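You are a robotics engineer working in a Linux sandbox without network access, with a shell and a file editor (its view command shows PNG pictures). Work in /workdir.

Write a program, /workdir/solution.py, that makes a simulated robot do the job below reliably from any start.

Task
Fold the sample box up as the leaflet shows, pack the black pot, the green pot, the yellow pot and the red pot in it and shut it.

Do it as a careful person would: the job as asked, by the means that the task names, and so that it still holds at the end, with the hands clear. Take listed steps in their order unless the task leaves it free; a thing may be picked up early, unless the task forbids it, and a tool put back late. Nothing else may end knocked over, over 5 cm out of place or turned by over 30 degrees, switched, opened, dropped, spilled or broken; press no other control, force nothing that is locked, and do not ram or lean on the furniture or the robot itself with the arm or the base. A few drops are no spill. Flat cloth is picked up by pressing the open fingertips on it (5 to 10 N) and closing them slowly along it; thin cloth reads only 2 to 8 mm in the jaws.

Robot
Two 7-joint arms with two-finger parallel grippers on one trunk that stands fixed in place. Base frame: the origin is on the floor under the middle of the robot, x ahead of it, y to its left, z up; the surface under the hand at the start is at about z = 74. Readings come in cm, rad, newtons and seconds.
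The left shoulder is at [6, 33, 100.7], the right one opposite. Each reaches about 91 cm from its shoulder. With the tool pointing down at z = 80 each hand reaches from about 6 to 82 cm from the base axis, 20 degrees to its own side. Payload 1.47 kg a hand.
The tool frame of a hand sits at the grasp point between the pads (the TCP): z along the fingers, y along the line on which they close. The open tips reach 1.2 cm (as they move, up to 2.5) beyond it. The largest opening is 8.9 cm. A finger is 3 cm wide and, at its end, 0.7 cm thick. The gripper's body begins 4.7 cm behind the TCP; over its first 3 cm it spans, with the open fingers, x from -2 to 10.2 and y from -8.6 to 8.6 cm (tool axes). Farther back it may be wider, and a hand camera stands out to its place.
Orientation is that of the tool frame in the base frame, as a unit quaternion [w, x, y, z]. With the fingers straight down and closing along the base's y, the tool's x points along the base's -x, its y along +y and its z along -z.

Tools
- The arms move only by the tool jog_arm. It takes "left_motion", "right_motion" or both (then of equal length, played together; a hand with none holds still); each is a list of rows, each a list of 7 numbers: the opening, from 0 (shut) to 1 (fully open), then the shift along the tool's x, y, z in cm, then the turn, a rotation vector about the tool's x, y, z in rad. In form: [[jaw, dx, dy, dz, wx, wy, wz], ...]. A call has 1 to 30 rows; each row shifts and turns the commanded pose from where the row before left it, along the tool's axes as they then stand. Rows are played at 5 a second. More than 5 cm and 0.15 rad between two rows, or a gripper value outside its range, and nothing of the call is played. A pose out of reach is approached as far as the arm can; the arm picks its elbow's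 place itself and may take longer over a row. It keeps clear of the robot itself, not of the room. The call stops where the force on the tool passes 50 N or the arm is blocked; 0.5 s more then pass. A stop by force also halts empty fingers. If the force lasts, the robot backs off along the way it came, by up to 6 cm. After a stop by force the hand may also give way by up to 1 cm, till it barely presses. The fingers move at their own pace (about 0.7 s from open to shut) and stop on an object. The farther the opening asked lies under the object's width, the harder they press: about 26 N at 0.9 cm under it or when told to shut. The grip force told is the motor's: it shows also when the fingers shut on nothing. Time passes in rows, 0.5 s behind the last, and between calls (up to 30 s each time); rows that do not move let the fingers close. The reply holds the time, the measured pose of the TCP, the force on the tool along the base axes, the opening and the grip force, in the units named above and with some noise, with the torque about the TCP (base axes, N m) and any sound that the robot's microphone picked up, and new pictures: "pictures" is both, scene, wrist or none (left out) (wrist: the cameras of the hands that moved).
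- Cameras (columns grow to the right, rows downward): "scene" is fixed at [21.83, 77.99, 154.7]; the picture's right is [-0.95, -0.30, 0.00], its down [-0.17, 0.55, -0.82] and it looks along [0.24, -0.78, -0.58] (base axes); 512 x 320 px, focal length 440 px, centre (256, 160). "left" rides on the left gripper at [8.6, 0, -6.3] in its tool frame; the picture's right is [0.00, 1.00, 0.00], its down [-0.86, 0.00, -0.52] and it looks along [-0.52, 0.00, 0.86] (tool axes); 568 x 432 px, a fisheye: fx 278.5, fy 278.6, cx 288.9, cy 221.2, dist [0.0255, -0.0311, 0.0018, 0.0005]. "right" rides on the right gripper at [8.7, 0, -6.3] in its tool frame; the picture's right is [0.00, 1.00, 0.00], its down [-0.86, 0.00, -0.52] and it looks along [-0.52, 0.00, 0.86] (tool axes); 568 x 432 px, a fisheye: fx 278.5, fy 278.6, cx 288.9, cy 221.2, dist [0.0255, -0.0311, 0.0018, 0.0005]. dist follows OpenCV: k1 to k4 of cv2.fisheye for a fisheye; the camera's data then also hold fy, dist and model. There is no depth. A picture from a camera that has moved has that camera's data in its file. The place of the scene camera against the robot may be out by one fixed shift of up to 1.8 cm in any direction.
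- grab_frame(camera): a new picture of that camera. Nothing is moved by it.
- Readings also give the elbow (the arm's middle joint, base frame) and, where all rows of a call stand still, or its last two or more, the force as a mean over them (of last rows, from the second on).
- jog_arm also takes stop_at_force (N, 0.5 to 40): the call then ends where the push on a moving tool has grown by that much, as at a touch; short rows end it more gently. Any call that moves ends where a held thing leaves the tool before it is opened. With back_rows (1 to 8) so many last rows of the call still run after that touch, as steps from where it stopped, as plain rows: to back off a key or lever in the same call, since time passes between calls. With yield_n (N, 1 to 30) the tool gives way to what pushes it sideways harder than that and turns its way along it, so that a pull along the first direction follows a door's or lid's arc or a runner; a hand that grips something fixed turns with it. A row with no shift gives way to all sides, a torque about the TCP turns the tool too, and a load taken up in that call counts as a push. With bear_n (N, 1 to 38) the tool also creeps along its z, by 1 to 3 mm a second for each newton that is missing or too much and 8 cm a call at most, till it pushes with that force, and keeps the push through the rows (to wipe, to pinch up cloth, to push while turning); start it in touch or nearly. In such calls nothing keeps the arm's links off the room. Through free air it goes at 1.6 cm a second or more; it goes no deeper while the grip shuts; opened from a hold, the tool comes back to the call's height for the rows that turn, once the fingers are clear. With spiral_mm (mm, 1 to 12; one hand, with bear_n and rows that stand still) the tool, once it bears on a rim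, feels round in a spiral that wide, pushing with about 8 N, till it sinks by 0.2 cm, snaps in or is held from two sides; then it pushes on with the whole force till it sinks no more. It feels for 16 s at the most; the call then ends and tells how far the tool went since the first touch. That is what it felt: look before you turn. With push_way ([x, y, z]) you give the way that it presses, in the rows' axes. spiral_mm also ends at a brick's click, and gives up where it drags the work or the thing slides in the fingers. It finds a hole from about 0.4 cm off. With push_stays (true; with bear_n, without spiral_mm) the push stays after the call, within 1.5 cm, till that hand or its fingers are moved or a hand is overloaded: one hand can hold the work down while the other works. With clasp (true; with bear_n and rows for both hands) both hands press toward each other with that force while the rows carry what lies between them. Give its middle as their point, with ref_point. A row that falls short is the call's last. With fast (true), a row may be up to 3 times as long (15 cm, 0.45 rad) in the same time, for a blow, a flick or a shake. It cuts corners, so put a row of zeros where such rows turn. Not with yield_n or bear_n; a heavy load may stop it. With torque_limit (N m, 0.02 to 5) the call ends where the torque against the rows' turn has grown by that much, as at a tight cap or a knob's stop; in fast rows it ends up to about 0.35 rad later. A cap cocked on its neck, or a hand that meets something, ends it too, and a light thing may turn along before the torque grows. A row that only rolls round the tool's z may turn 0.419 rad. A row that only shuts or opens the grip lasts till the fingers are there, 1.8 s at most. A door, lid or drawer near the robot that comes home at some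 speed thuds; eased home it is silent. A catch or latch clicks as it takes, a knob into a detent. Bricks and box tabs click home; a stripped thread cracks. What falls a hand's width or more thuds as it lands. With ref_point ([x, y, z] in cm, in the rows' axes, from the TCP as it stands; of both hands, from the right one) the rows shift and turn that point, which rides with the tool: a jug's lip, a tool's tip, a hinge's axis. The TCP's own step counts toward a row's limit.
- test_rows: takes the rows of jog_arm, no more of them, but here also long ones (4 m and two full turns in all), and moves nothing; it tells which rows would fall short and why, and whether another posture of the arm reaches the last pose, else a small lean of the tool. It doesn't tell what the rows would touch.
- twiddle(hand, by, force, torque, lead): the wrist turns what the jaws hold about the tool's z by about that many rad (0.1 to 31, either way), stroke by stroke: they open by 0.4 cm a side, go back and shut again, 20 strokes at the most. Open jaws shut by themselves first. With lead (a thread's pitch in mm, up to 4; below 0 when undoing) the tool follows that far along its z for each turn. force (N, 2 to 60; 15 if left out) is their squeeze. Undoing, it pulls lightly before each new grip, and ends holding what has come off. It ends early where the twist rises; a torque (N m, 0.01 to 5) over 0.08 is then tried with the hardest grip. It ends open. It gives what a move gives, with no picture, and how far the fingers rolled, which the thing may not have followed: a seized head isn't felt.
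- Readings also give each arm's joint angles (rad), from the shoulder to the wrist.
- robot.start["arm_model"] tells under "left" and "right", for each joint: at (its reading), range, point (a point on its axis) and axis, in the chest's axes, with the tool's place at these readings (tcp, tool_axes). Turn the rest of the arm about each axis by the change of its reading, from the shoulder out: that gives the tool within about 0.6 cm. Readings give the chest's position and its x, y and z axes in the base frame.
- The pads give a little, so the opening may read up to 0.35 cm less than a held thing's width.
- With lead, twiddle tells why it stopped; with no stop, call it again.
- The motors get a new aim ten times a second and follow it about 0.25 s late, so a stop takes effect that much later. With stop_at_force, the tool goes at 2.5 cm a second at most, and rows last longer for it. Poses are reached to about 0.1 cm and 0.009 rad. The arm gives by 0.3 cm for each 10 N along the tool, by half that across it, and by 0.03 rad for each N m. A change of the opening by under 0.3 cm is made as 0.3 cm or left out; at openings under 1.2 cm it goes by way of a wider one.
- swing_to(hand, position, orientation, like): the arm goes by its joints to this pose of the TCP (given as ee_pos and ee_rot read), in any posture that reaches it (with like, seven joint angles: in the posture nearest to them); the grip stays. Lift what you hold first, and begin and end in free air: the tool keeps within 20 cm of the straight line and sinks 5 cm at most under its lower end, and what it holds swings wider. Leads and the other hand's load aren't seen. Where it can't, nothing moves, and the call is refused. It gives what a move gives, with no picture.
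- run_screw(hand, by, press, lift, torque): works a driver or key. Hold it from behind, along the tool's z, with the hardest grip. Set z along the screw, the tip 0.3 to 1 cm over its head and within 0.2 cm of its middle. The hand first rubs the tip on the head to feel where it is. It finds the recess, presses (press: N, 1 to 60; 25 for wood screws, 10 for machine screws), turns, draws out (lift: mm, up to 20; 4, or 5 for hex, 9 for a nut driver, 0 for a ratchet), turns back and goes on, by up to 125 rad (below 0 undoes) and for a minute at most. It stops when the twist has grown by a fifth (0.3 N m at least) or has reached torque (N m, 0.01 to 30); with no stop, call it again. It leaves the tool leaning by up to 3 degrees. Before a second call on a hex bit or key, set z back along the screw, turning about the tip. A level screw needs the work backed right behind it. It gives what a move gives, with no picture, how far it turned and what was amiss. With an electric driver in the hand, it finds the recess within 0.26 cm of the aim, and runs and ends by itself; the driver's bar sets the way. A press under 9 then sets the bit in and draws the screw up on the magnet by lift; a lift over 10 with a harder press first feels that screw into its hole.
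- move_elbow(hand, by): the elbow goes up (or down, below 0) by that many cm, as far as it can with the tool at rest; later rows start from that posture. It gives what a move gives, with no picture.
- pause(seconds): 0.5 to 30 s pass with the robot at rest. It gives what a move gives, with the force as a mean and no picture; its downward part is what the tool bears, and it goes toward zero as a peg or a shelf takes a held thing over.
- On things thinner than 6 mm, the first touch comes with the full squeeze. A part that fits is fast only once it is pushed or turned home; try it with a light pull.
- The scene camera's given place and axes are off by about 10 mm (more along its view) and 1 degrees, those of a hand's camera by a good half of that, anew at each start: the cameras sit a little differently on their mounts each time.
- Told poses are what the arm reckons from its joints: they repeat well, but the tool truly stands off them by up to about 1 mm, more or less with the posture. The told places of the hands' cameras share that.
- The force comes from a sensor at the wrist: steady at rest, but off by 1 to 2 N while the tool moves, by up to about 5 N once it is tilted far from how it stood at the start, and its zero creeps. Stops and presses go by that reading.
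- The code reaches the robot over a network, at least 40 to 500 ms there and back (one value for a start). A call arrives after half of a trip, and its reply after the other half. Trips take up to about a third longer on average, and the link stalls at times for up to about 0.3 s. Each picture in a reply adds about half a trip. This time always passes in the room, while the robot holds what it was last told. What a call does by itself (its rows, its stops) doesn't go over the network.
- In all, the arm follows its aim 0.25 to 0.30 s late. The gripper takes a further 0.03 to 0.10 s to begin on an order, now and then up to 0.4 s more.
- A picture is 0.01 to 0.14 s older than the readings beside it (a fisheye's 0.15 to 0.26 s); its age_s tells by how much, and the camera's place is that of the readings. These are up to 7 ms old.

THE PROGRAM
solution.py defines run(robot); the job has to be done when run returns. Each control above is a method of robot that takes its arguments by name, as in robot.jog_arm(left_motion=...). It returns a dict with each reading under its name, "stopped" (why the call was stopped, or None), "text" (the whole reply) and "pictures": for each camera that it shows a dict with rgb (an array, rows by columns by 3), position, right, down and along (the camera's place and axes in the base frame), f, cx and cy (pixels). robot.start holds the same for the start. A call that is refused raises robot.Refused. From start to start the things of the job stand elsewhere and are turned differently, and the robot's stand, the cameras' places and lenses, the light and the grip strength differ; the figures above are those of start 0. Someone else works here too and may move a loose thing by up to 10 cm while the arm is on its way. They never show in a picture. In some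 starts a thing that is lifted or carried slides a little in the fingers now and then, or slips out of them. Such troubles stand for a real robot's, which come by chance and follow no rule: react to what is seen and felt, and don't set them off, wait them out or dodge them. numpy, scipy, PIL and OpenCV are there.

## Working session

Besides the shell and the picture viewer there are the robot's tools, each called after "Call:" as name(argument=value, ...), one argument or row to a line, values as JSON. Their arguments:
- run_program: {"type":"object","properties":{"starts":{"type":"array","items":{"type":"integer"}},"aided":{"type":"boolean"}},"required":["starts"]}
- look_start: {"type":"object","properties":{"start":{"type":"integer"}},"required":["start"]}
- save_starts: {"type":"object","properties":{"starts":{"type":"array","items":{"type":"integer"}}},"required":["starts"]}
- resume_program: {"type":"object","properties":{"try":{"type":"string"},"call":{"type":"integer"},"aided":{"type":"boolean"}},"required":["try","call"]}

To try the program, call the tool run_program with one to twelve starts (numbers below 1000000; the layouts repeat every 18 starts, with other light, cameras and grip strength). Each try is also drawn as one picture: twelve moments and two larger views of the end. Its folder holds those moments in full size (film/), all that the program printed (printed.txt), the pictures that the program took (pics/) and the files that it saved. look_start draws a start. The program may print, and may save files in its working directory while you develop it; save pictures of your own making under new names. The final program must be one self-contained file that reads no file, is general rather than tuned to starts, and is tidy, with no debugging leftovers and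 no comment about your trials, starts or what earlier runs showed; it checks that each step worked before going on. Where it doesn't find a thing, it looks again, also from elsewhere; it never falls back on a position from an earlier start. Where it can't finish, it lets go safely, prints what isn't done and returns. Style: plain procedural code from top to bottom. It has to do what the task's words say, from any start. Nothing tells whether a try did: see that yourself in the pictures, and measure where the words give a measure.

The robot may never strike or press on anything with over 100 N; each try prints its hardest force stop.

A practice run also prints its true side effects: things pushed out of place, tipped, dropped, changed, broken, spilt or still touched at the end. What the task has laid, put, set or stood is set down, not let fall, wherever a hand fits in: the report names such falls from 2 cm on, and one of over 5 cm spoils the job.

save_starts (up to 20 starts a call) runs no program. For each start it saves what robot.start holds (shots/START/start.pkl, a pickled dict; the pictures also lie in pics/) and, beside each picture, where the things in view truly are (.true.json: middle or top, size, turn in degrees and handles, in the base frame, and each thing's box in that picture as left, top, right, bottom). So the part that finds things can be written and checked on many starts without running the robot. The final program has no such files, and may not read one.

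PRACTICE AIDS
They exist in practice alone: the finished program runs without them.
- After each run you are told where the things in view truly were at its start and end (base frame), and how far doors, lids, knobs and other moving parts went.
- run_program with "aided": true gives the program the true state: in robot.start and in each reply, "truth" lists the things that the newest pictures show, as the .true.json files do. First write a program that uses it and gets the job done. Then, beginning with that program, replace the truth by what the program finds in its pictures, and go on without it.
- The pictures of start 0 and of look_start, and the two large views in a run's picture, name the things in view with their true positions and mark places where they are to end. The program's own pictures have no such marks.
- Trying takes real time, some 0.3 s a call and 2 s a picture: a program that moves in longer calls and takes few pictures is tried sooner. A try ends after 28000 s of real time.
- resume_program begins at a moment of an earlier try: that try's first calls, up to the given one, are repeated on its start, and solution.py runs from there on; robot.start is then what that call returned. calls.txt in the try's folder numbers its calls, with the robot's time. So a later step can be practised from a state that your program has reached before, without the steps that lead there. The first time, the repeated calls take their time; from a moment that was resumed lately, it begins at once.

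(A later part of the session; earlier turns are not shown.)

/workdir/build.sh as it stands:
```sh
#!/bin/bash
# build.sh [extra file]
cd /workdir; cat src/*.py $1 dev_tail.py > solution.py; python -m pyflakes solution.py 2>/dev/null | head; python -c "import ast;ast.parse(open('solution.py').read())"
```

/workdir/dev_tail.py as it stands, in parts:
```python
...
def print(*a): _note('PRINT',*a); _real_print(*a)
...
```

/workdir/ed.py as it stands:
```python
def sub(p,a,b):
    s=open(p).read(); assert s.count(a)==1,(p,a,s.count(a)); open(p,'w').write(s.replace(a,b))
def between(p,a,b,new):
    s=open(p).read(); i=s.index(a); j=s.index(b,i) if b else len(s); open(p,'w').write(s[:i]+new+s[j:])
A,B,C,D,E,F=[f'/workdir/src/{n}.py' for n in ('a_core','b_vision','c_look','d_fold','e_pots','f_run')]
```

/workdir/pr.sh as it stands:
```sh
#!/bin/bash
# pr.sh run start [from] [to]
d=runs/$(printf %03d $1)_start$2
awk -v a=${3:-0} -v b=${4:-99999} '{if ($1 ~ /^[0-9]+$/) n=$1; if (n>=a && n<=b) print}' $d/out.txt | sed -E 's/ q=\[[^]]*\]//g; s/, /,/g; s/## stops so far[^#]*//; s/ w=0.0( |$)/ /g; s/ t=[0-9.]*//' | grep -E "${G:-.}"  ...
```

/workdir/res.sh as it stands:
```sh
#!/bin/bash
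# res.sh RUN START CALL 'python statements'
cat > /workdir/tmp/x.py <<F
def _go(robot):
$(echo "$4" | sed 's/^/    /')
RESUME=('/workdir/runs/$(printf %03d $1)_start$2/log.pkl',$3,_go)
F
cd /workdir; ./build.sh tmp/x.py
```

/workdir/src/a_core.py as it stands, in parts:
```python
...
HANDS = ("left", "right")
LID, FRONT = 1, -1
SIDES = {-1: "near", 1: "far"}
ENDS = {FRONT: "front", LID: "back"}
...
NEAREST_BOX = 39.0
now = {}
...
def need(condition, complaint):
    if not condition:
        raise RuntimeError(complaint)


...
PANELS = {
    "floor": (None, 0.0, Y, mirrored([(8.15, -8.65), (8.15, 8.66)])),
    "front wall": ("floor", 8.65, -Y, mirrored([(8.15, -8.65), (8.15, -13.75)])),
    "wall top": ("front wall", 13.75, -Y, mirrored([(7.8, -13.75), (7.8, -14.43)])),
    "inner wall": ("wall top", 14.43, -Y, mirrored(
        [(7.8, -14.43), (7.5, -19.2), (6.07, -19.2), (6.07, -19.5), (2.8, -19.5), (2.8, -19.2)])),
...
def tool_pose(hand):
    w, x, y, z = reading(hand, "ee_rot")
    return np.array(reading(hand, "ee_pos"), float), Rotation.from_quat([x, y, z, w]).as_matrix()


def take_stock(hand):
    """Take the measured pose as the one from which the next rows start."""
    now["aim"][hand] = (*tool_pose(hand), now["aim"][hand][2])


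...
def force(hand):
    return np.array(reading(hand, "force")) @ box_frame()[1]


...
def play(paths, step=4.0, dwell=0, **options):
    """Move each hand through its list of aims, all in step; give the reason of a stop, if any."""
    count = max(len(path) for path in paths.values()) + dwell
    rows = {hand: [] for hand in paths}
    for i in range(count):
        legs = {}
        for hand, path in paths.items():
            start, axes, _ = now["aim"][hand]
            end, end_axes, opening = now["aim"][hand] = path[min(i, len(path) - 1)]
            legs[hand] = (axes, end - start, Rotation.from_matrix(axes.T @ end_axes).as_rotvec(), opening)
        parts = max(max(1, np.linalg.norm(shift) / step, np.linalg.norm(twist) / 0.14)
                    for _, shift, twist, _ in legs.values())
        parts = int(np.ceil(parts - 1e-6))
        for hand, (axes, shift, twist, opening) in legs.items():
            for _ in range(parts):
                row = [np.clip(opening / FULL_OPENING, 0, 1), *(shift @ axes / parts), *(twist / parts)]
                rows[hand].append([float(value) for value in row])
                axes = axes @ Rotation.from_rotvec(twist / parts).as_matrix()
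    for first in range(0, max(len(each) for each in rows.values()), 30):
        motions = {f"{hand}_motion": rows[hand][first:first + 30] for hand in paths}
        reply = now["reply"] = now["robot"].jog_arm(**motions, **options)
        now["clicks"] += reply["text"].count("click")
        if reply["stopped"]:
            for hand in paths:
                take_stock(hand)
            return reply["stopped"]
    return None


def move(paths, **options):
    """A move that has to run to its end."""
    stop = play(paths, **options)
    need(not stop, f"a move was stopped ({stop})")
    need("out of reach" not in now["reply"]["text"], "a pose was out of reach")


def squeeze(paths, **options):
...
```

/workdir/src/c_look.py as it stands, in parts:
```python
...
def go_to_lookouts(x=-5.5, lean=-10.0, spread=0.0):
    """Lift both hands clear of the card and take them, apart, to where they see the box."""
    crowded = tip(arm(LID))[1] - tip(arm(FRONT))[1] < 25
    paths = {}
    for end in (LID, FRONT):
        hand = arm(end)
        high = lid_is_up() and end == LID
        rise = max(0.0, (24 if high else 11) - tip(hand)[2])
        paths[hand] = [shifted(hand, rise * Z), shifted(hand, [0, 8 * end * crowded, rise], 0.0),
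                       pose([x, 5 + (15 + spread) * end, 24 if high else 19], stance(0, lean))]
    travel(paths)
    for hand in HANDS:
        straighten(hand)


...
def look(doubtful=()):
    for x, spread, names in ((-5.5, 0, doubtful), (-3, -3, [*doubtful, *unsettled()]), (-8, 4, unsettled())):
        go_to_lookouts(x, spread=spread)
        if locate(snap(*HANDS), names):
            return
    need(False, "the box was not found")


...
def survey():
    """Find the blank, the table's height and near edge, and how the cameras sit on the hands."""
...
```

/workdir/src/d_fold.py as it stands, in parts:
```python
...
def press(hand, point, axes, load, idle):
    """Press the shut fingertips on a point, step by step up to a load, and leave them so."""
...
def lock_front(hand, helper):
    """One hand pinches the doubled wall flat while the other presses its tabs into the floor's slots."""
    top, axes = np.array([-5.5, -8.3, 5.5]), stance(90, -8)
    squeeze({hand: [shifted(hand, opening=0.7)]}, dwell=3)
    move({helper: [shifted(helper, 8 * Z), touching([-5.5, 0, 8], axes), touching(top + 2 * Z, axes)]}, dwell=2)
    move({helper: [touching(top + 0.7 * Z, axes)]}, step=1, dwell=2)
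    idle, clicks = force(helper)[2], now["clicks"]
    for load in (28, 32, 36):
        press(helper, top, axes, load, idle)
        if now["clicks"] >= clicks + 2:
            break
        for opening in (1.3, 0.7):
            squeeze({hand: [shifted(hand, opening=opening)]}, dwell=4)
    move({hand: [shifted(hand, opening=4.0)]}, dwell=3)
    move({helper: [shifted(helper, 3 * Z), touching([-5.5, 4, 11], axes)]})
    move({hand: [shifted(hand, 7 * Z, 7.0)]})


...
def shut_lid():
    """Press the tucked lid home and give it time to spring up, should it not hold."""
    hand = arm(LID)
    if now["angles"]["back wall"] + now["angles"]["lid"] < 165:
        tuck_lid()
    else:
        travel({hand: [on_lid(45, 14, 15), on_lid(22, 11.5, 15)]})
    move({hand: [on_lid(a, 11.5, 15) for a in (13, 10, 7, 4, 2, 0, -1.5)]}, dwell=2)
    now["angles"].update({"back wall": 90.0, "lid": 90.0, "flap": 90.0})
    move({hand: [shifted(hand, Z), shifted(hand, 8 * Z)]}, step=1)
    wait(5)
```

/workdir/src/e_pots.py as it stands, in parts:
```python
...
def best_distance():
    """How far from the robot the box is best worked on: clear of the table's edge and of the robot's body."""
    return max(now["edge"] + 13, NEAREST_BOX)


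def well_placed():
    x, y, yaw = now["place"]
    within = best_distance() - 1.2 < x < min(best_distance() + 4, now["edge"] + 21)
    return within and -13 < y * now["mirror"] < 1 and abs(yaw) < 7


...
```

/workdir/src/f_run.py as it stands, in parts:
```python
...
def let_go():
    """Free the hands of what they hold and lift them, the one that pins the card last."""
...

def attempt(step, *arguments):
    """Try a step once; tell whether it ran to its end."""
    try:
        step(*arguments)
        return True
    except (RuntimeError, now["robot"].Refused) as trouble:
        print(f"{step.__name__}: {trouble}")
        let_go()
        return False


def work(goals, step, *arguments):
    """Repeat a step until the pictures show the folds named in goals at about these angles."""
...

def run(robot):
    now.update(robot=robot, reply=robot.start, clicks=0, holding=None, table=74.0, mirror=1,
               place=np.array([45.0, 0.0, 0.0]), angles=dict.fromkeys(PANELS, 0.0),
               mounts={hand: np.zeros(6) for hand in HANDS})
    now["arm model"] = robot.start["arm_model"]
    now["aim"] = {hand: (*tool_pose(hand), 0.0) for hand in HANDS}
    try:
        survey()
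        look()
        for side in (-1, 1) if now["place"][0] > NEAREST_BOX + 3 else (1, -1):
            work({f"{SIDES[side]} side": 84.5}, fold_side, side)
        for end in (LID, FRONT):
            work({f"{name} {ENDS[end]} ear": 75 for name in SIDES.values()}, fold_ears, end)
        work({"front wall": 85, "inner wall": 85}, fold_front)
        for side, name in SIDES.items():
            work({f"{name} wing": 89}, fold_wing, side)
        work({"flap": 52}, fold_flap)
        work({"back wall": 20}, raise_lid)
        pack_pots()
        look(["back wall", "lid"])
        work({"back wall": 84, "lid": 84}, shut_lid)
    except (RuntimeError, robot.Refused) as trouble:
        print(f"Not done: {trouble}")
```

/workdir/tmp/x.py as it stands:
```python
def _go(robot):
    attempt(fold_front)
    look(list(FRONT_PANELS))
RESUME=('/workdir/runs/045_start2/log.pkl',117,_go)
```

```bash
cd /workdir && python - <<'E'
exec(open('ed.py').read())
sub(A,"""            for hand in paths:
                take_stock(hand)
            return reply["stopped"]""","""            for hand in HANDS:
                take_stock(hand)
            return reply["stopped"]""")
sub(A,"""    stop = play(paths, **options)
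    if stop:
        need("held thing" in stop, f"a move was stopped ({stop})")
        move({hand: path[-1:] for hand, path in paths.items()}, **options)
""","""    ends = {hand: paths.get(hand, [now["aim"][hand]])[-1:] for hand in HANDS}
    stop = play(paths, **options)
    if stop:
        need("held thing" in stop, f"a move was stopped ({stop})")
        move(ends, **options)
""")
sub(D,"""    idle, clicks = force(helper)[2], now["clicks"]
    for load in (28, 32, 36):
        press(helper, top, axes, load, idle)
        if now["clicks"] >= clicks + 2:
            break
""","""    idle = force(helper)[2]
    for load in (28, 32, 34, 36):
        latched = now["clicks"] >= 2
        press(helper, top, axes, load, idle)
        if latched:
            break
""")
sub(E,"max(now[\"edge\"] + 13, NEAREST_BOX)","max(now[\"edge\"] + 14.3, NEAREST_BOX)")
sub(E,"best_distance() - 1.2 < x < min(best_distance() + 4, now[\"edge\"] + 21)","best_distance() - 1 < x < min(best_distance() + 3, now[\"edge\"] + 21)")
sub(F,"""        attempt(step, *arguments)
        look(list(goals))
        if all(now""","""        ran = attempt(step, *arguments)
        look(list(goals))
        if (ran or tries) and all(now""")
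E
./res.sh 48 7 344 'def tr():
    r=robot.grab_frame(camera="scene"); _note("   ",[(t["name"][11:],t["now"],t["centre"][2]) for t in r["truth"] if t["name"][11:] in ("lid","back wall","lid flap")])
tr(); wait(30); tr(); wait(30); tr()
hand=arm(LID)
for deep in (-2.5,-4):
    travel({hand: [on_lid(45, 14, 15), on_lid(22, 11.5, 15)]})
    move({hand: [on_lid(a, 11.5, 15) for a in (13, 10, 7, 4, 2, 0, deep)]}, dwell=2); tr()
    move({hand: [shifted(hand, Z), shifted(hand, 8 * Z)]}, step=1); tr()
    wait(20); tr()
travel({hand: [on_lid(45, 14, 15), on_lid(22, 13.5, 15)]})
move({hand: [on_lid(a, 13.5, 15) for a in (13, 10, 7, 4, 2, 0, -3)]}, dwell=2); tr()
move({hand: [shifted(hand, -0.3*Y)]}, dwell=2); tr()
move({hand: [shifted(hand, Z), shifted(hand, 8 * Z)]}, step=1); tr()
wait(20); tr()'
```

```text
(no output)
```

Call:
resume_program(
  try="048_start7",
  call=344,
  aided=true,
)

```text
start 7: the program ran to its end; ended at 1070 s after 29 calls; force stops 0; side effects: none; picture: runs/049_start7/film.png
truly, at the start (base frame, cm): sample box middle [39.3, -18.8, 74.1], turned -7.0 degrees; black pot middle [58.4, -6.6, 75.2], turned 31.0 degrees; sample box inside top [39.4, -18.6, 74.3], turned -7.0 degrees; green pot middle [60.9, 0.4, 75.2], turned 147.0 degrees; yellow pot middle [58.0, 14.6, 75.2], turned 101.0 degrees; red pot middle [61.5, -19.0, 75.2], turned 117.0 degrees; sample box front wall middle [38.1, -29.9, 74.1], turned to -0.0 degrees (shut 90.0, open 0.0); sample box right front ear middle [48.7, -31.1, 74.1], turned to -0.0 degrees (shut 90.0, open 0.0); sample box wall top middle [37.7, -32.8, 74.1], turned to -0.0 degrees (shut 90.0, open 0.0); sample box right side middle [50.0, -20.0, 74.1], turned to -0.0 degrees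 (shut 90.0, open 0.0); sample box inner wall middle [37.4, -35.6, 74.1], turned to -0.0 degrees (shut 90.0, open 0.0); sample box left front ear middle [27.4, -28.7, 74.1], turned to -0.0 degrees (shut 90.0, open 0.0); sample box lid flap middle [43.0, 13.2, 74.1], turned to 0.0 degrees (shut 90.0, open 0.0); sample box lid middle [41.8, 3.0, 74.1], turned to 0.0 degrees (shut 90.0, open 0.0); sample box left lid wing middle [32.3, 4.5, 74.1], turned to 0.0 degrees (shut 90.0, open 0.0); sample box left side middle [28.7, -17.5, 74.1], turned to -0.0 degrees (shut 90.0, open 0.0)
truly, at the end (base frame, cm): sample box middle [39.0, -9.9, 74.1], turned -1.0 degrees; black pot middle [35.4, -6.3, 75.5], turned 15.0 degrees; sample box inside top [39.0, -9.7, 74.3], turned -1.0 degrees; green pot middle [42.6, -6.4, 75.5], turned 162.0 degrees; yellow pot middle [35.7, -13.1, 75.5], turned 116.0 degrees; red pot middle [42.3, -13.0, 75.5], turned 117.0 degrees; sample box wall top middle [38.9, -18.2, 79.3], turned to 80.6 degrees (shut 90.0, open 0.0); sample box lid middle [39.0, -9.2, 79.0], turned to 93.9 degrees (shut 90.0, open 0.0); sample box inner wall middle [38.9, -17.8, 76.8], turned to 98.5 degrees (shut 90.0, open 0.0); sample box lid flap middle [38.9, -17.4, 76.7], turned to 85.9 degrees (shut 90.0, open 0.0); sample box front wall middle [38.9, -18.5, 76.7], turned to 89.5 degrees (shut 90.0, open 0.0); sample box right front ear middle [44.1, -18.3, 76.7], turned to 89.6 degrees (shut 90.0, open 0.0); sample box left front ear middle [33.6, -18.1, 76.7], turned to 89.6 degrees (shut 90.0, open 0.0); sample box right lid wing middle [46.5, -9.5, 77.0], turned to 94.5 degrees (shut 90.0, open 0.0); sample box left lid wing middle [31.4, -9.3, 77.0],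 turned to 92.8 degrees (shut 90.0, open 0.0); sample box right side middle [47.1, -10.0, 76.7], turned to 89.7 degrees (shut 90.0, open 0.0)
truly, parts that move: sample box front wall turns from 90 (shut) to 0 (open) degrees: -0 at the start, -0.2 to 90.5 on the way, 89.5 at the end; sample box right front ear turns from 90 (shut) to 0 (open) degrees: -0 at the start, -26 to 162.3 on the way, 89.6 at the end; sample box wall top turns from 90 (shut) to 0 (open) degrees: -0 at the start, -0 to 82.1 on the way, 80.6 at the end; sample box right side turns from 90 (shut) to 0 (open) degrees: -0 at the start, -0 to 145.5 on the way, 89.7 at the end; sample box inner wall turns from 90 (shut) to 0 (open) degrees: -0 at the start, -0 to 133.8 on the way, 98.5 at the end; sample box left front ear turns from 90 (shut) to 0 (open) degrees: -0 at the start, -24.6 to 161.3 on the way, 89.6 at the end; sample box lid flap turns from 90 (shut) to 0 (open) degrees: 0 at the start, 0 to 125.1 on the way, 85.9 at the end; sample box lid turns from 90 (shut) to 0 (open) degrees: 0 at the start, -0.5 to 94.5 on the way, 93.9 at the end
```

```bash
cd /workdir && W=200 ./pr.sh 49 7 | grep -v TRUE
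```

```text
    [('lid flap',88.3,77.5),('lid',91.2,79.4)]
346 wait
    [('lid flap',88.3,77.5),('lid',91.2,79.4)]
348 wait
    [('lid flap',88.3,77.5),('lid',91.2,79.4)]
350 travel | l tip=[-0.07,-0.42,9.39] e=[-0.1,0.1,0.1] F=[0.2,0.0,-0.1] 
351 move | l tip=[-0.04,-4.22,5.44] e=[-0.0,0.1,0.2] F=[-0.3,-0.2,1.5] 
    [('lid',94.1,79.0),('lid flap',85.7,76.6)]
353 move | l tip=[-0.05,-4.26,13.37] e=[-0.0,0.0,0.1] F=[-0.2,-0.4,-0.1] 
    [('lid',94.1,79.0),('lid flap',85.7,76.6)]
355 wait
    [('lid',94.1,79.0),('lid flap',85.7,76.6)]
357 travel | l tip=[-0.11,-0.43,9.44] e=[-0.1,0.1,0.1] F=[-0.3,-0.5,-0.2] 
358 move | l tip=[-0.03,-4.26,5.3] e=[-0.0,0.0,0.3] F=[-0.7,-0.2,3.6] 
    [('lid',94.3,78.9),('lid flap',85.6,76.5)]
360 move | l tip=[-0.07,-4.22,13.17] e=[-0.1,0.0,0.2] F=[-0.1,-0.5,-0.2] 
    [('lid',94.5,78.9),('lid flap',85.3,76.5)]
362 wait
    [('lid',94.5,78.9),('lid flap',85.3,76.5)]
364 travel | l tip=[-0.08,-2.3,10.25] e=[-0.1,0.0,0.2] F=[-0.3,-0.2,-0.4] 
365 travel | l tip=[0.09,-2.35,10.03] e=[0.1,-0.0,-0.0] F=[0.0,-0.4,-0.3] 
366 move | l tip=[0.05,-6.36,5.25] e=[0.0,-0.1,0.2] F=[-1.6,-0.0,3.1] 
    [('lid flap',85.4,76.5),('lid',94.4,78.9)]
368 move | l tip=[0.05,-6.54,5.23] e=[0.1,0.0,0.2] F=[-1.1,1.1,3.8] 
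    [('lid flap',87.8,76.5),('lid',92.4,78.9)]
370 move | l tip=[0.01,-6.62,13.1] e=[0.0,-0.0,0.0] F=[-0.1,-0.5,-0.6] 
    [('lid',93.9,79.0),('lid flap',85.9,76.7)]
372 wait
    [('lid',93.9,79.0),('lid flap',85.9,76.7)]
```

```bash
cd /workdir && cat > mv.py <<'E'
import pickle,sys,glob,numpy as np
for run in sys.argv[1:]:
  for d in sorted(glob.glob(f'runs/{int(run):03d}_start*')):
    try: L=pickle.load(open(d+'/log.pkl','rb'))
    except Exception: continue
    last={};out=[]
    for l in L:
        for t in l['r'].get('truth') or []:
            n=t['name']
            if n.endswith(' pot') and 'goal' not in n or n=='sample box':
                c=np.array(t['centre'])
                if n in last and np.linalg.norm(c-last[n][0])>1.0:
                    tags={x['tag'] for x in L if last[n][1]<x['n']<=l['n']}
                    if not any(k in x for x in tags for k in (('carry','set_down') if 'pot' in n else ('slide_box',))):
                        out.append(f"{n} {np.round(c-last[n][0],1).tolist()} calls {last[n][1]}-{l['n']} {l['tag']}")
                last[n]=(c,l['n'])
    print(d[5:],out)
E
python mv.py 45 46 47 48
```

```text
045_start1 []
045_start14 ['sample box [0.0, 1.3, 0.0] calls 151-152 look.go_to_lookouts.travel', 'sample box [0.0, 1.5, 0.0] calls 163-164 look.go_to_lookouts.travel', 'sample box [0.0, 1.3, 0.0] calls 178-179 look.go_to_lookouts.travel']
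045_start17 ['sample box [0.0, -1.5, 0.0] calls 191-192 look.go_to_lookouts.travel', 'sample box [0.1, -1.4, 0.0] calls 200-201 fold_front.roll_front.move', 'sample box [0.1, -1.3, 0.0] calls 212-213 fold_front.roll_front.move', 'sample box [0.1, -1.1, 0.1] calls 226-227 look.go_to_lookouts.travel']
045_start2 ['sample box [-4.9, -1.9, 16.5] calls 192-193 look.go_to_lookouts.travel', 'sample box [11.6, -0.7, 0.2] calls 195-196 look_for_pots.go_to_lookouts.travel', 'sample box [-5.1, -9.9, -0.1] calls 198-199 look_for_pots.go_to_lookouts.travel', 'sample box [5.0, 12.9, 0.1] calls 201-202 look_for_pots.go_to_lookouts.travel', 'sample box [-9.9, -3.0, -0.1] calls 204-205 look_for_pots.go_to_lookouts.travel', 'sample box [6.4, -10.8, 4.9] calls 207-208 put_aside.pick_pot.travel', 'sample box [10.8, 9.8, -4.9] calls 222-223 look_for_pots.go_to_lookouts.travel', 'sample box [-5.3, -9.9, -0.1] calls 226-227 look_for_pots.go_to_lookouts.travel', 'sample box [5.4, 12.8, -0.1] calls 230-231 look_for_pots.go_to_lookouts.travel', 'sample box [-10.2, -2.7, 0.0] calls 233-234 look_for_pots.go_to_lookouts.travel', 'sample box [9.5, -16.3, 0.1] calls 236-237 look_for_pots.go_to_lookouts.travel']
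045_start3 []
045_start5 ['sample box [0.0, 1.3, 0.0] calls 134-135 look.go_to_lookouts.travel', 'sample box [0.0, 1.5, 0.0] calls 146-147 look.go_to_lookouts.travel', 'sample box [-5.1, -1.7, 16.9] calls 169-170 look.go_to_lookouts.travel', 'sample box [2.5, 3.0, 0.0] calls 172-173 look.go_to_lookouts.travel', 'sample box [-5.0, -7.1, 0.0] calls 175-176 look.go_to_lookouts.travel']
046_start2 []
047_start1 ['yellow pot [-3.8, -6.5, 0.0] calls 138-139 fold_ears.come_down.move']
047_start11 ['yellow pot [5.8, -4.5, 0.0] calls 39-40 put_aside.pick_pot.move']
047_start13 []
047_start17 []
047_start3 []
047_start5 []
048_start13 []
048_start15 []
048_start3 []
048_start4 []
048_start7 []
048_start9 []
```

```bash
cd /workdir && python - <<'E'
exec(open('ed.py').read())
sub(D,"(13, 10, 7, 4, 2, 0, -1.5)]}, dwell=2)","(13, 10, 7, 4, 2, 0, -2, -3.5)]}, dwell=2)")
between(F,"def run(robot):",None,'''def find_blank():
    survey()
    look()


def fold_walls():
    for side in (-1, 1) if now["place"][0] > NEAREST_BOX + 3 else (1, -1):
        work({f"{SIDES[side]} side": 84.5}, fold_side, side)
    for end in (LID, FRONT):
        work({f"{name} {ENDS[end]} ear": 75 for name in SIDES.values()}, fold_ears, end)
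    work({"front wall": 85, "inner wall": 85}, fold_front)


def fold_lid():
    for side, name in SIDES.items():
        work({f"{name} wing": 89}, fold_wing, side)
    work({"flap": 52}, fold_flap)
    work({"back wall": 20}, raise_lid)


def shut_box():
    look(["back wall", "lid"])
    work({"back wall": 84, "lid": 84}, shut_lid)


def run(robot):
    now.update(robot=robot, reply=robot.start, clicks=0, holding=None, table=74.0, mirror=1,
               place=np.array([45.0, 0.0, 0.0]), angles=dict.fromkeys(PANELS, 0.0),
               mounts={hand: np.zeros(6) for hand in HANDS})
    now["arm model"] = robot.start["arm_model"]
    now["aim"] = {hand: (*tool_pose(hand), 0.0) for hand in HANDS}
    stages = [find_blank, fold_walls, fold_lid, pack_pots, shut_box]
    for done, stage in enumerate(stages):
        try:
            stage()
        except Exception as trouble:
            print(f"Gave up: {trouble}")
            print("Not done:", ", ".join(left.__name__.replace("_", " ") for left in stages[done:]))
            let_go()
            return
    print("The box is folded, packed and shut.")
''')
E
./res.sh 48 4 155 'hand, helper = arm(FRONT), arm(LID)
roll_front(hand); lock_front(hand, helper); front_stands_at(90,90,90)
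look(["front wall","inner wall"])'; sed -n 150,157p runs/048_start4/calls.txt;  W=120 ./pr.sh 48 4 152 156
```

```text
150 385.5 s jog_arm
151 391.9 s jog_arm
152 393.4 s jog_arm
153 394.7 s jog_arm
154 400.3 s jog_arm
155 402.7 s jog_arm
156 406.4 s jog_arm
157 407.8 s jog_arm
152 raise_front.lift_edge.move | r tip=[0.04,-20.98,3.74] e=[0.0,0.2,0.1] F=[0.3,0.0,0.3] 
153 fold_front.raise_front.move | r tip=[0.1,-20.9,0.83] e=[0.1,0.2,0.1] F=[0.2,-0.2,0.4] 
154 fold_front.raise_front.move | r tip=[0.03,-6.51,5.99] e=[0.2,0.3,0.5] F=[-2.0,-0.7,10.4] 
155 fold_front.raise_front.move | r tip=[0.04,-16.39,8.14] e=[0.0,0.1,0.1] F=[-0.2,-0.4,0.4] 
156 roll_front.come_down.travel | r tip=[4.07,-17.95,10.2] e=[0.1,0.1,0.1] F=[-0.3,0.9,0.4] w=7.49
```

Call:
resume_program(
  try="048_start4",
  call=155,
  aided=true,
)

```text
start 4: the program ran to its end; ended at 457 s after 26 calls; force stops 0; side effects: none; picture: runs/050_start4/film.png
truly, at the start (base frame, cm): sample box middle [39.1, -7.7, 74.1], turned -4.0 degrees; black pot middle [57.5, 8.1, 75.2], turned -38.0 degrees; sample box inside top [39.1, -7.5, 74.3], turned -4.0 degrees; green pot middle [49.9, -28.2, 75.2], turned -153.0 degrees; yellow pot middle [56.9, -6.9, 75.2], turned -82.0 degrees; red pot middle [57.3, -14.6, 75.2], turned -52.0 degrees; sample box lid middle [40.7, 14.2, 74.1], turned to 0.0 degrees (shut 90.0, open 0.0); sample box right lid wing middle [50.4, 13.8, 74.1], turned to 0.0 degrees (shut 90.0, open 0.0); sample box inner wall middle [37.9, -24.6, 74.1], turned to -0.0 degrees (shut 90.0, open 0.0); sample box back wall middle [39.9, 3.5, 74.1], turned to -0.0 degrees (shut 90.0, open 0.0); sample box wall top middle [38.1, -21.8, 74.1], turned to -0.0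 degrees (shut 90.0, open 0.0); sample box right back ear middle [50.6, 2.7, 74.1], turned to 0.0 degrees (shut 90.0, open 0.0); sample box lid flap middle [41.4, 24.4, 74.1], turned to 0.0 degrees (shut 90.0, open 0.0); sample box left lid wing middle [31.1, 15.2, 74.1], turned to 0.0 degrees (shut 90.0, open 0.0); sample box front wall middle [38.3, -18.9, 74.1], turned to -0.0 degrees (shut 90.0, open 0.0); sample box right front ear middle [49.0, -19.7, 74.1], turned to -0.0 degrees (shut 90.0, open 0.0)
truly, at the end (base frame, cm): sample box middle [39.6, -7.8, 74.1], turned -4.0 degrees; black pot middle [57.5, 8.1, 75.2], turned -38.0 degrees; sample box inside top [39.6, -7.6, 74.3], turned -4.0 degrees; green pot middle [49.9, -28.2, 75.2], turned -153.0 degrees; yellow pot middle [56.5, -32.0, 75.2], turned -82.0 degrees; red pot middle [56.6, -21.0, 75.2], turned -52.0 degrees; sample box wall top middle [39.0, -16.1, 79.3], turned to 85.7 degrees (shut 90.0, open 0.0); sample box left front ear middle [33.7, -15.7, 76.7], turned to 89.6 degrees (shut 90.0, open 0.0); sample box front wall middle [39.0, -16.5, 76.7], turned to 89.4 degrees (shut 90.0, open 0.0); sample box inner wall middle [39.0, -15.7, 76.8], turned to 93.4 degrees (shut 90.0, open 0.0); sample box left side middle [31.4, -7.2, 76.7], turned to 89.1 degrees (shut 90.0, open 0.0); sample box left lid wing middle [31.6, 15.1, 74.1], turned to -0.0 degrees (shut 90.0, open 0.0); sample box right front ear middle [44.2, -16.5, 76.7], turned to 89.6 degrees (shut 90.0, open 0.0); sample box left back ear middle [34.9, 0.8, 76.7], turned to 91.8 degrees (shut 90.0, open 0.0); sample box lid middle [41.2, 14.1, 74.1], turned to -0.0 degrees (shut 90.0, open 0.0); sample box back wall middle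 [40.4, 3.4, 74.1], turned to 0.0 degrees (shut 90.0, open 0.0)
truly, parts that move: sample box lid turns from 90 (shut) to 0 (open) degrees: 0 at the start, -0.3 to 0 on the way, -0 at the end; sample box right lid wing turns from 90 (shut) to 0 (open) degrees: 0 at the start, 0 to 0 on the way, 0 at the end; sample box inner wall turns from 90 (shut) to 0 (open) degrees: -0 at the start, -0 to 132.9 on the way, 93.4 at the end; sample box back wall turns from 90 (shut) to 0 (open) degrees: -0 at the start, -1 to 0.3 on the way, 0 at the end; sample box wall top turns from 90 (shut) to 0 (open) degrees: -0 at the start, -0 to 86.8 on the way, 85.7 at the end; sample box right back ear turns from 90 (shut) to 0 (open) degrees: 0 at the start, -26 to 161.8 on the way, 90.4 at the end; sample box lid flap turns from 90 (shut) to 0 (open) degrees: 0 at the start, 0 to 0 on the way, 0 at the end; sample box left lid wing turns from 90 (shut) to 0 (open) degrees: 0 at the start, 0 to 0 on the way, -0 at the end
```

```bash
cd /workdir && G="lock_front" W=200 ./pr.sh 50 4; ./res.sh 48 7 330 'hand=arm(LID)
move({hand: [behind_lid(a) for a in np.arange(min(90, get_behind_lid(hand)), 93, 4)]})
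move({hand: [on_lid(a, np.interp(a, [25, 80], [10.5, 13.8]), np.interp(a, [50, 80], [15, 0])) for a in range(80, 24, -5)]}, dwell=2)
now["angles"].update({"back wall": 90.0, "lid": 90.0, "flap": 90.0})
move({hand: [on_lid(a, 11.5, 15) for a in (20, 16, 13, 10, 7, 4, 2, 0, -2, -3.5)]}, dwell=2)
move({hand: [shifted(hand, Z), shifted(hand, 8 * Z)]}, step=1)
wait(5)
robot.grab_frame(camera="scene")
shut_box()
robot.grab_frame(camera="scene")'
```

```text
165 lock_front.squeeze | r tip=[4.02,-8.04,2.74] e=[0.0,0.2,0.0] F=[0.0,4.2,1.0] w=1.22
166 lock_front.move | l tip=[-4.97,-8.36,7.48] e=[0.1,-0.1,-0.1] F=[-0.4,0.3,-0.1] 
167 lock_front.move | l tip=[-5.03,-8.34,6.16] e=[0.0,-0.0,-0.1] F=[0.1,0.1,-0.1] 
168 lock_front.press.move | l tip=[-5.03,-8.3,5.74] e=[0.3,-0.2,1.1] F=[-1.3,1.4,16.9] 
169 lock_front.press.move | l tip=[-5.03,-8.24,5.67] e=[0.5,-0.3,1.5] F=[-1.9,2.4,23.4] 
170 lock_front.press.move | l tip=[-5.04,-8.16,5.52] e=[0.5,-0.2,1.6] F=[-0.8,2.6,24.6] ## heard: click,click
171 lock_front.squeeze | r tip=[4.04,-8.28,2.72] e=[0.0,-0.0,0.0] F=[-0.1,0.1,0.7] w=1.31
172 lock_front.squeeze | r tip=[4.03,-8.33,2.73] e=[0.0,-0.1,0.0] F=[0.8,-2.0,0.7] w=0.96
173 lock_front.press.move | l tip=[-5.04,-8.16,5.53] e=[0.3,-0.1,1.0] F=[0.4,1.9,15.5] 
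174 lock_front.press.move | l tip=[-5.04,-8.18,5.51] e=[0.6,-0.3,1.7] F=[-0.5,2.7,27.3] 
175 lock_front.press.move | l tip=[-5.04,-8.17,5.51] e=[0.7,-0.3,2.0] F=[-0.6,2.4,30.0] 
176 lock_front.move | r tip=[4.04,-8.28,2.86] e=[0.0,-0.0,0.0] F=[-0.1,0.4,0.8] w=4.0
177 lock_front.move | l tip=[-5.0,4.0,10.99] e=[0.1,0.0,-0.1] F=[-0.3,0.5,-0.4] 
178 lock_front.move | r tip=[4.18,-8.28,10.34] e=[0.0,-0.0,0.0] F=[-0.2,0.4,0.7] w=7.01
```

Call:
resume_program(
  try="048_start7",
  call=330,
  aided=true,
)

```text
start 7: the program crashed; ended at 1127 s after 102 calls; force stops 4, the hardest at 73 N; side effects: none; picture: runs/051_start7/film.png
truly, at the start (base frame, cm): sample box middle [39.3, -18.8, 74.1], turned -7.0 degrees; black pot middle [58.4, -6.6, 75.2], turned 31.0 degrees; sample box inside top [39.4, -18.6, 74.3], turned -7.0 degrees; green pot middle [60.9, 0.4, 75.2], turned 147.0 degrees; yellow pot middle [58.0, 14.6, 75.2], turned 101.0 degrees; red pot middle [61.5, -19.0, 75.2], turned 117.0 degrees; sample box front wall middle [38.1, -29.9, 74.1], turned to -0.0 degrees (shut 90.0, open 0.0); sample box right front ear middle [48.7, -31.1, 74.1], turned to -0.0 degrees (shut 90.0, open 0.0); sample box wall top middle [37.7, -32.8, 74.1], turned to -0.0 degrees (shut 90.0, open 0.0); sample box right side middle [50.0, -20.0, 74.1], turned to -0.0 degrees (shut 90.0, open 0.0); sample box inner wall middle [37.4, -35.6, 74.1], turned to -0.0 degrees (shut 90.0, open 0.0); sample box left front ear middle [27.4, -28.7, 74.1], turned to -0.0 degrees (shut 90.0, open 0.0); sample box lid flap middle [43.0, 13.2, 74.1], turned to 0.0 degrees (shut 90.0, open 0.0); sample box lid middle [41.8, 3.0, 74.1], turned to 0.0 degrees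 (shut 90.0, open 0.0); sample box left lid wing middle [32.3, 4.5, 74.1], turned to 0.0 degrees (shut 90.0, open 0.0); sample box left side middle [28.7, -17.5, 74.1], turned to -0.0 degrees (shut 90.0, open 0.0)
truly, at the end (base frame, cm): sample box middle [39.8, -9.4, 74.1], turned -1.0 degrees; black pot middle [36.2, -3.6, 75.5], turned 14.0 degrees; sample box inside top [39.8, -9.2, 74.3], turned -1.0 degrees; green pot middle [43.5, -4.0, 75.5], turned 164.0 degrees; yellow pot middle [36.5, -11.1, 75.5], turned 115.0 degrees; red pot middle [43.3, -11.2, 75.5], turned 118.0 degrees; sample box lid flap middle [40.2, 12.0, 91.8], turned to 33.9 degrees (shut 90.0, open 0.0); sample box wall top middle [39.6, -17.7, 79.3], turned to 79.9 degrees (shut 90.0, open 0.0); sample box left lid wing middle [32.0, 6.8, 83.8], turned to 80.3 degrees (shut 90.0, open 0.0); sample box left front ear middle [34.4, -17.6, 76.8], turned to 89.9 degrees (shut 90.0, open 0.0); sample box inner wall middle [39.6, -17.3, 76.9], turned to 99.1 degrees (shut 90.0, open 0.0); sample box lid middle [40.1, 8.2, 82.6], turned to 46.6 degrees (shut 90.0, open 0.0); sample box left side middle [31.6, -9.2, 76.7], turned to 88.5 degrees (shut 90.0, open 0.0); sample box front wall middle [39.6, -18.0, 76.7], turned to 89.5 degrees (shut 90.0, open 0.0); sample box right front ear middle [44.9, -17.8, 76.8], turned to 89.6 degrees (shut 90.0, open 0.0); sample box right lid wing middle [47.7, 6.5, 83.8], turned to 93.7 degrees (shut 90.0, open 0.0)
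truly, parts that move: sample box front wall turns from 90 (shut) to 0 (open) degrees: -0 at the start, -0.2 to 90.5 on the way, 89.5 at the end; sample box right front ear turns from 90 (shut) to 0 (open) degrees: -0 at the start, -26 to 162.3 on the way, 89.6 at the end; sample box wall top turns from 90 (shut) to 0 (open) degrees: -0 at the start, -0 to 82.1 on the way, 79.9 at the end; sample box right side turns from 90 (shut) to 0 (open) degrees: -0 at the start, -0 to 145.5 on the way, 89 at the end; sample box inner wall turns from 90 (shut) to 0 (open) degrees: -0 at the start, -0 to 133.8 on the way, 99.1 at the end; sample box left front ear turns from 90 (shut) to 0 (open) degrees: -0 at the start, -24.6 to 161.3 on the way, 89.9 at the end; sample box lid flap turns from 90 (shut) to 0 (open) degrees: 0 at the start, 0 to 125.1 on the way, 33.9 at the end; sample box lid turns from 90 (shut) to 0 (open) degrees: 0 at the start, -0.5 to 93.3 on the way, 46.6 at the end
shut_lid: a move was stopped (stopped in row 9 (left hand): the force on the tool passed its limit at 55 N (the readings are from after the stop); the commanded pose is now the measured one)
shut_lid: a move was stopped (stopped in row 10 (left hand): the force on the tool passed its limit at 73 N (the readings are from after the stop); the commanded pose is now the measured one)
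slide_box: a move was stopped (stopped in row 11 (right hand): the force on the tool changed by as much as was asked; the commanded pose now lies on the row's line, as far along as the tool got)
shut_lid: a move was stopped (stopped in row 7 (left hand): the force on the tool passed its limit at 60 N (the readings are from after the stop); the commanded pose is now the measured one)
shut_lid: a move was stopped (stopped in row 8 (left hand): the force on the tool passed its limit at 66 N (the readings are from after the stop); the commanded pose is now the measured one)
Traceback (most recent call last):
  File "solution.py", line 1301, in run
    RESUME[2](rb)
    ~~~~~~~~~^^^^
  File "solution.py", line 1246, in _go
    shut_box()
    ~~~~~~~~^^
  File "solution.py", line 1218, in shut_box
    work({"back wall": 84, "lid": 84}, shut_lid)
    ~~~~^^^^^^^^^^^^^^^^^^^^^^^^^^^^^^^^^^^^^^^^
  File "solution.py", line 1193, in work
    need(False, f"could not fold the {', '.join(goals)}")
    ~~~~^^^^^^^^^^^^^^^^^^^^^^^^^^^^^^^^^^^^^^^^^^^^^^^^^
  File "solution.py", line 53, in need
    raise RuntimeError(complaint)
RuntimeError: could not fold the back wall, lid
```

```bash
cd /workdir && W=210 ./pr.sh 51 7 330 375 | sed -E 's/ (sR|sL|eRF|eLF|eRB|eLB|fw|wt|iw|nfe|nbe|ffe|fbe)=[0-9]+//g'
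```

```text
331 get_behind_lid.travel | l tip=[-0.11,32.97,8.01] e=[-0.1,0.0,0.1] F=[-0.7,-0.0,-0.3] 
332 move | l tip=[-0.08,9.17,19.14] e=[-0.1,-0.0,0.1] F=[-0.6,0.6,-0.4] 
333 move | l tip=[-0.09,0.67,9.52] e=[-0.1,0.0,0.1] F=[-0.2,-0.0,1.1] 
334 move | l tip=[-0.02,-4.37,6.08] e=[-0.0,-0.1,1.0] F=[-4.0,4.8,15.6] 
335 move | l tip=[-0.07,-4.28,13.23] e=[-0.1,-0.0,0.1] F=[-0.3,-0.1,0.2] 
336 wait
337  TRUE lid=67 flap=34 wR=94 wL=93 box=[39.0,-9.9],-1.0
338 look.go_to_lookouts.travel | l tip=[-5.49,20.01,24.12] e=[0.0,0.0,0.1] F=[-0.7,-0.3,-0.4] | r tip=[-5.43,-10.0,19.11] e=[0.1,-0.0,0.1] F=[0.4,-0.5,0.2] 
339 shut_box.look.snap TRUE lid=46 flap=36 wR=94 wL=93 box=[39.0,-9.9],-1.0
340 shut_box.look.snap TRUE lid=46 flap=36 wR=94 wL=93 box=[39.0,-9.9],-1.0
   FIT [38.99,-9.81,-0.45] 288 0.95 bw=50 lid=46 flap=65 ns=89 nw=96 fs=88 0.5s 
341 shut_lid.tuck_lid.travel | r tip=[0.04,-23.5,11.77] e=[0.0,-0.0,0.0] F=[0.3,-0.6,0.2] 
342 tuck_lid.get_behind_lid.travel | l tip=[-0.0,16.97,18.98] e=[-0.0,0.0,0.1] F=[-0.7,-0.0,-0.3] 
343 shut_lid.tuck_lid.move | l tip=[-0.05,9.9,19.16] e=[-0.0,-0.1,0.1] F=[-0.6,0.4,-0.3] 
344 shut_lid.tuck_lid.move | l tip=[0.7,2.24,15.38] e=[0.7,1.6,5.9] F=[-0.5,1.9,1.7] STOP stopped in row 9 (left hand): the force on the tool passed its limit at 55 N (the readings are from after the 
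PRINT shut_lid: a move was stopped (stopped in row 9 (left hand): the force on the tool passed its limit at 55 N (the readings are from after the stop); the commanded pose is now the measured one)
345 work.attempt.let_go | r tip=[0.04,-23.46,11.78] e=[0.0,0.0,-0.0] F=[0.3,-0.7,0.4] 
346 work.attempt.let_go | l tip=[0.72,2.17,15.38] e=[0.0,-0.1,0.0] F=[-0.1,0.2,-0.2] 
347 look.go_to_lookouts.travel | l tip=[-5.5,19.93,23.93] e=[-0.0,-0.1,-0.1] F=[-0.7,-0.4,-0.6] | r tip=[-5.48,-9.97,18.97] e=[0.0,0.0,-0.0] F=[0.4,-0.5,0.2] 
348 work.look.snap TRUE lid=47 flap=36 wR=94 wL=91 box=[39.5,-12.8],-1.0
349 work.look.snap TRUE lid=47 flap=36 wR=94 wL=91 box=[39.5,-12.8],-1.0
   FIT [39.78,-22.45,-0.5] 117 0.97 bw=54 lid=12 flap=63 ns=85 nw=96 fs=92 1.0s 
350 look_for_pots.go_to_lookouts.travel | l tip=[7.99,19.96,23.95] e=[-0.0,-0.0,-0.1] F=[-0.3,-0.2,-0.6] | r tip=[8.0,-10.12,19.02] e=[-0.0,-0.1,0.0] F=[0.2,-0.8,0.1] 
351 go_to_lookouts.straighten.swing | r tip=[8.03,-9.99,18.99] e=[0.0,-0.0,-0.0] F=[0.3,-0.5,0.2] 
352 make_room.look_for_pots.snap TRUE bw=50 lid=47 flap=36 wR=94 wL=91 box=[39.5,-12.8],-1.0
353 make_room.look_for_pots.snap TRUE bw=50 lid=47 flap=36 wR=94 wL=91 box=[39.5,-12.8],-1.0
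   FIT [39.5,-12.88,-0.43] 348 0.96 bw=52 lid=43 flap=65 ns=89 nw=95 fs=89 0.8s 
354 shut_lid.tuck_lid.travel | r tip=[0.01,-23.5,11.72] e=[0.0,-0.0,-0.0] F=[0.5,-0.3,0.0] 
355 tuck_lid.get_behind_lid.travel | l tip=[-0.04,24.3,16.45] e=[-0.0,-0.0,-0.0] F=[-1.0,-0.0,-0.2] 
356 shut_lid.tuck_lid.move | l tip=[0.03,10.19,18.99] e=[0.0,-0.1,-0.1] F=[-0.5,-0.1,-0.6] 
357 shut_lid.tuck_lid.move | l tip=[0.85,1.9,15.57] e=[0.8,1.3,6.1] F=[-0.1,0.3,0.9] STOP stopped in row 10 (left hand): the force on the tool passed its limit at 73 N (the readings are from after the
PRINT shut_lid: a move was stopped (stopped in row 10 (left hand): the force on the tool passed its limit at 73 N (the readings are from after the stop); the commanded pose is now the measured one)
358 work.attempt.let_go | r tip=[-0.01,-23.49,11.75] e=[-0.0,0.0,0.0] F=[0.3,-0.6,0.0] 
359 work.attempt.let_go | l tip=[0.86,1.95,15.58] e=[0.0,0.0,0.0] F=[0.1,0.1,-0.2] 
360 look.go_to_lookouts.travel | l tip=[-5.56,20.03,24.01] e=[-0.1,0.0,0.0] F=[-0.7,-0.2,-0.1] | r tip=[-5.54,-9.97,19.04] e=[-0.0,0.0,0.0] F=[0.3,-0.3,-0.1] 
361 work.look.snap TRUE lid=47 flap=36 wR=94 wL=90 box=[40.0,-16.0],-2.0
362 work.look.snap TRUE lid=47 flap=36 wR=94 wL=90 box=[40.0,-16.0],-2.0
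   FIT [40.24,-26.08,-1.44] 116 0.94 bw=54 lid=12 flap=64 ns=84 nw=96 fs=93 1.3s 
363 look_for_pots.go_to_lookouts.travel | l tip=[8.07,20.07,23.98] e=[0.1,0.1,-0.0] F=[-0.2,-0.5,-0.5] | r tip=[7.97,-10.02,18.99] e=[-0.0,-0.0,-0.0] F=[0.5,-0.4,0.2] 
364 go_to_lookouts.straighten.swing | r tip=[8.07,-9.99,18.98] e=[0.1,0.0,-0.0] F=[0.2,-0.6,0.3] 
365 make_room.look_for_pots.snap TRUE bw=50 lid=47 flap=36 wR=94 wL=90 box=[40.0,-16.0],-2.0
366 make_room.look_for_pots.snap TRUE bw=50 lid=47 flap=36 wR=94 wL=90 box=[40.0,-16.0],-2.0
   FIT [40.03,-16.14,-1.48] 361 0.98 bw=52 lid=43 flap=63 ns=88 nw=93 fs=89 0.6s 
367 attempt.slide_box.travel | l tip=[-2.1,26.07,24.08] e=[-0.1,0.1,0.1] F=[-0.4,-0.2,-0.6] 
368 slide_box.come_down.travel | r tip=[-8.59,-0.05,9.03] e=[-0.1,-0.0,-0.0] F=[0.1,-0.5,0.0] w=3.48
369 slide_box.come_down.move | r tip=[-8.53,0.05,5.11] e=[0.0,0.0,2.6] F=[-0.2,-0.9,3.1] w=3.48 STOP stopped in row 11 (right hand): the force on the tool changed by as much as was asked; the commanded pose now
PRINT slide_box: a move was stopped (stopped in row 11 (right hand): the force on the tool changed by as much as was asked; the commanded pose now lies on the row's line,as far along as the tool got)
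370 make_room.attempt.let_go | l tip=[-2.1,26.06,24.08] e=[0.0,0.0,0.0] F=[-0.5,-0.3,-0.2] 
371 make_room.attempt.let_go | r tip=[-8.52,0.0,5.6] e=[0.0,-0.0,0.0] F=[0.4,-1.1,3.0] w=6.48
372 make_room.attempt.let_go | r tip=[-8.57,0.01,10.89] e=[-0.0,0.0,-0.1] F=[0.8,-0.7,0.0] w=6.48
373 look_for_pots.go_to_lookouts.travel | l tip=[7.99,20.01,24.01] e=[-0.0,0.0,0.0] F=[-0.3,-0.4,-0.4] | r tip=[7.97,-9.9,19.05] e=[-0.0,0.1,0.0] F=[0.5,-0.4,0.1] 
374 make_room.look_for_pots.snap TRUE lid=47 flap=36 wR=94 wL=85 box=[40.0,-16.0],-2.0
375 make_room.look_for_pots.snap TRUE lid=47 flap=36 wR=94 wL=85 box=[40.0,-16.0],-2.0
   FIT [40.16,-16.2,-1.72] 369 0.9 bw=27 lid=35 flap=64 ns=87 nw=91 fs=89 0.7s 
```

View /workdir/runs/051_start7/film.png

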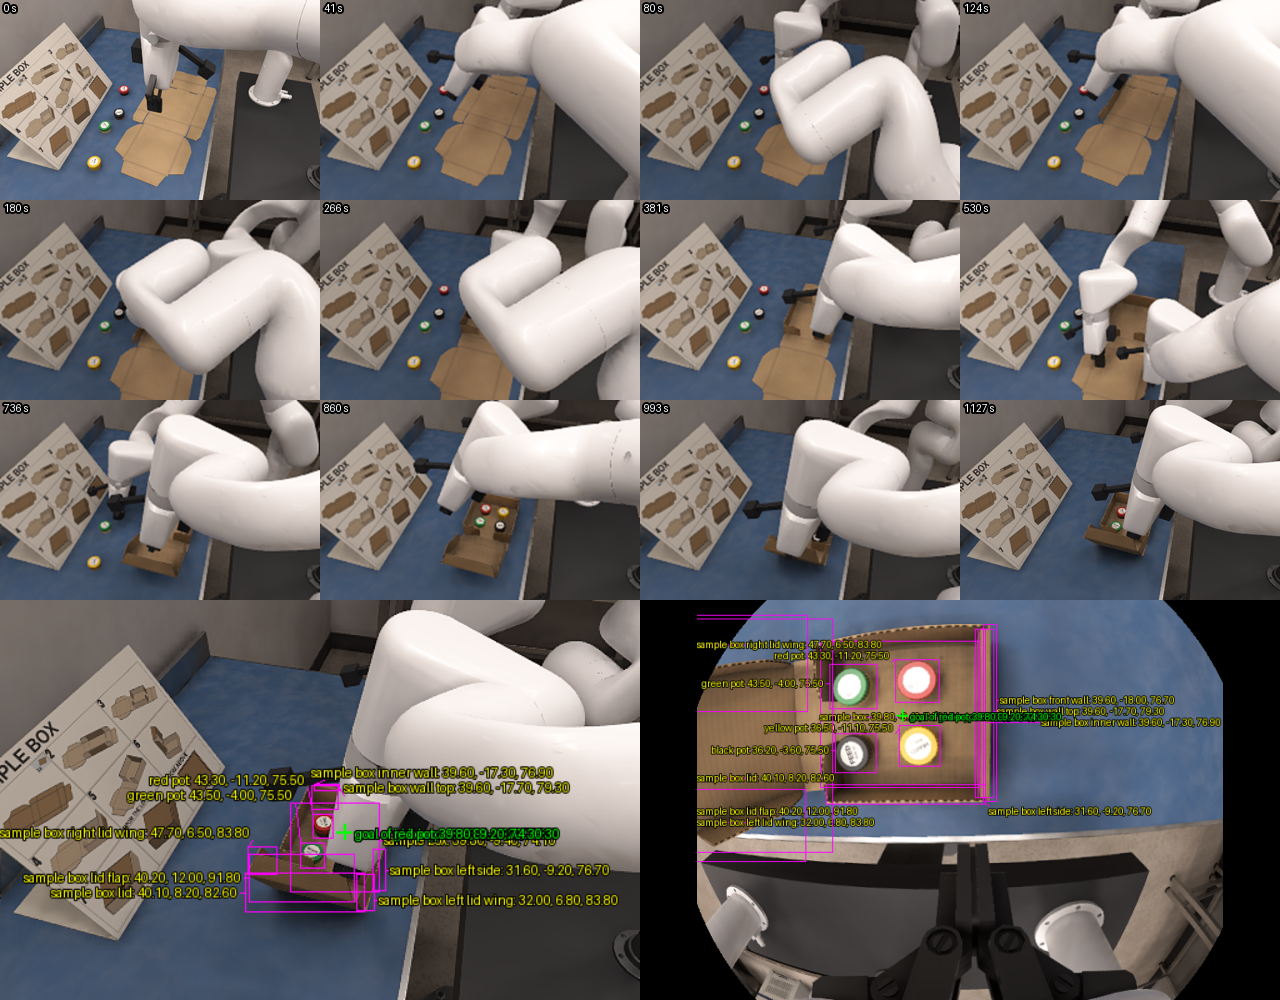

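```bash
cd /workdir && cat runs/04[78]_start*/out.txt | grep FIT | sed -E 's/.*\] ([0-9]+) ([0-9.]+) .*/\1 \2/' | sort -n | awk '{printf "%s/%s ", $1,$2} NR==40{exit}'; echo; cat runs/04[78]_start*/out.txt | grep FIT | sed -E 's/.*\] ([0-9]+) ([0-9.]+) .*/\2 \1/' | sort -n | awk '{printf "%s/%s ", $1,$2} NR==30{exit}'; cat runs/04[78]_start*/out.txt | grep -c FIT; cat runs/051_start7/out.txt | grep FIT | cut -c1-60
```

```text
341/0.77 352/0.88 355/0.95 358/0.96 359/0.96 361/0.96 363/0.96 365/0.92 365/0.93 368/0.98 373/0.93 374/0.96 375/0.96 376/0.96 376/0.98 377/1.0 384/0.92 384/1.0 384/1.0 386/0.98 386/0.99 386/1.0 387/0.99 387/1.0 387/1.0 388/0.97 388/0.98 389/0.9 389/0.97 390/0.99 391/1.0 393/0.98 393/1.0 395/0.93 395/0.98 395/0.99 395/0.99 396/1.0 397/0.92 397/0.97 
0.77/341 0.86/454 0.88/352 0.88/469 0.89/398 0.89/464 0.9/389 0.9/449 0.9/461 0.9/478 0.91/474 0.92/365 0.92/384 0.92/397 0.93/365 0.93/373 0.93/395 0.93/483 0.94/399 0.94/405 0.94/426 0.94/427 0.94/453 0.94/461 0.94/466 0.94/468 0.94/470 0.94/483 0.94/494 0.94/498 280
   FIT [38.99, -9.81, -0.45] 288 0.95 fw=90 wt=90 iw=90 bw=5
   FIT [39.78, -22.45, -0.5] 117 0.97 fw=90 wt=90 iw=90 bw=5
   FIT [39.5, -12.88, -0.43] 348 0.96 fw=90 wt=90 iw=90 bw=5
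   FIT [40.24, -26.08, -1.44] 116 0.94 fw=90 wt=90 iw=90 bw=
   FIT [40.03, -16.14, -1.48] 361 0.98 fw=90 wt=90 iw=90 bw=
   FIT [40.16, -16.2, -1.72] 369 0.9 fw=90 wt=90 iw=90 bw=27
   FIT [38.8, -6.07, -0.45] 371 0.92 fw=90 wt=90 iw=90 bw=25
   FIT [39.69, -9.44, -0.26] 416 1.0 fw=90 wt=90 iw=90 bw=13
   FIT [40.12, -28.97, -0.09] 152 0.77 fw=90 wt=90 iw=90 bw=
   FIT [39.76, -27.05, -0.1] 362 0.85 fw=90 wt=90 iw=90 bw=3
   FIT [38.98, -6.02, -0.86] 351 0.87 fw=90 wt=90 iw=90 bw=2
   FIT [39.88, -9.39, -0.8] 405 1.0 fw=90 wt=90 iw=90 bw=15 
```

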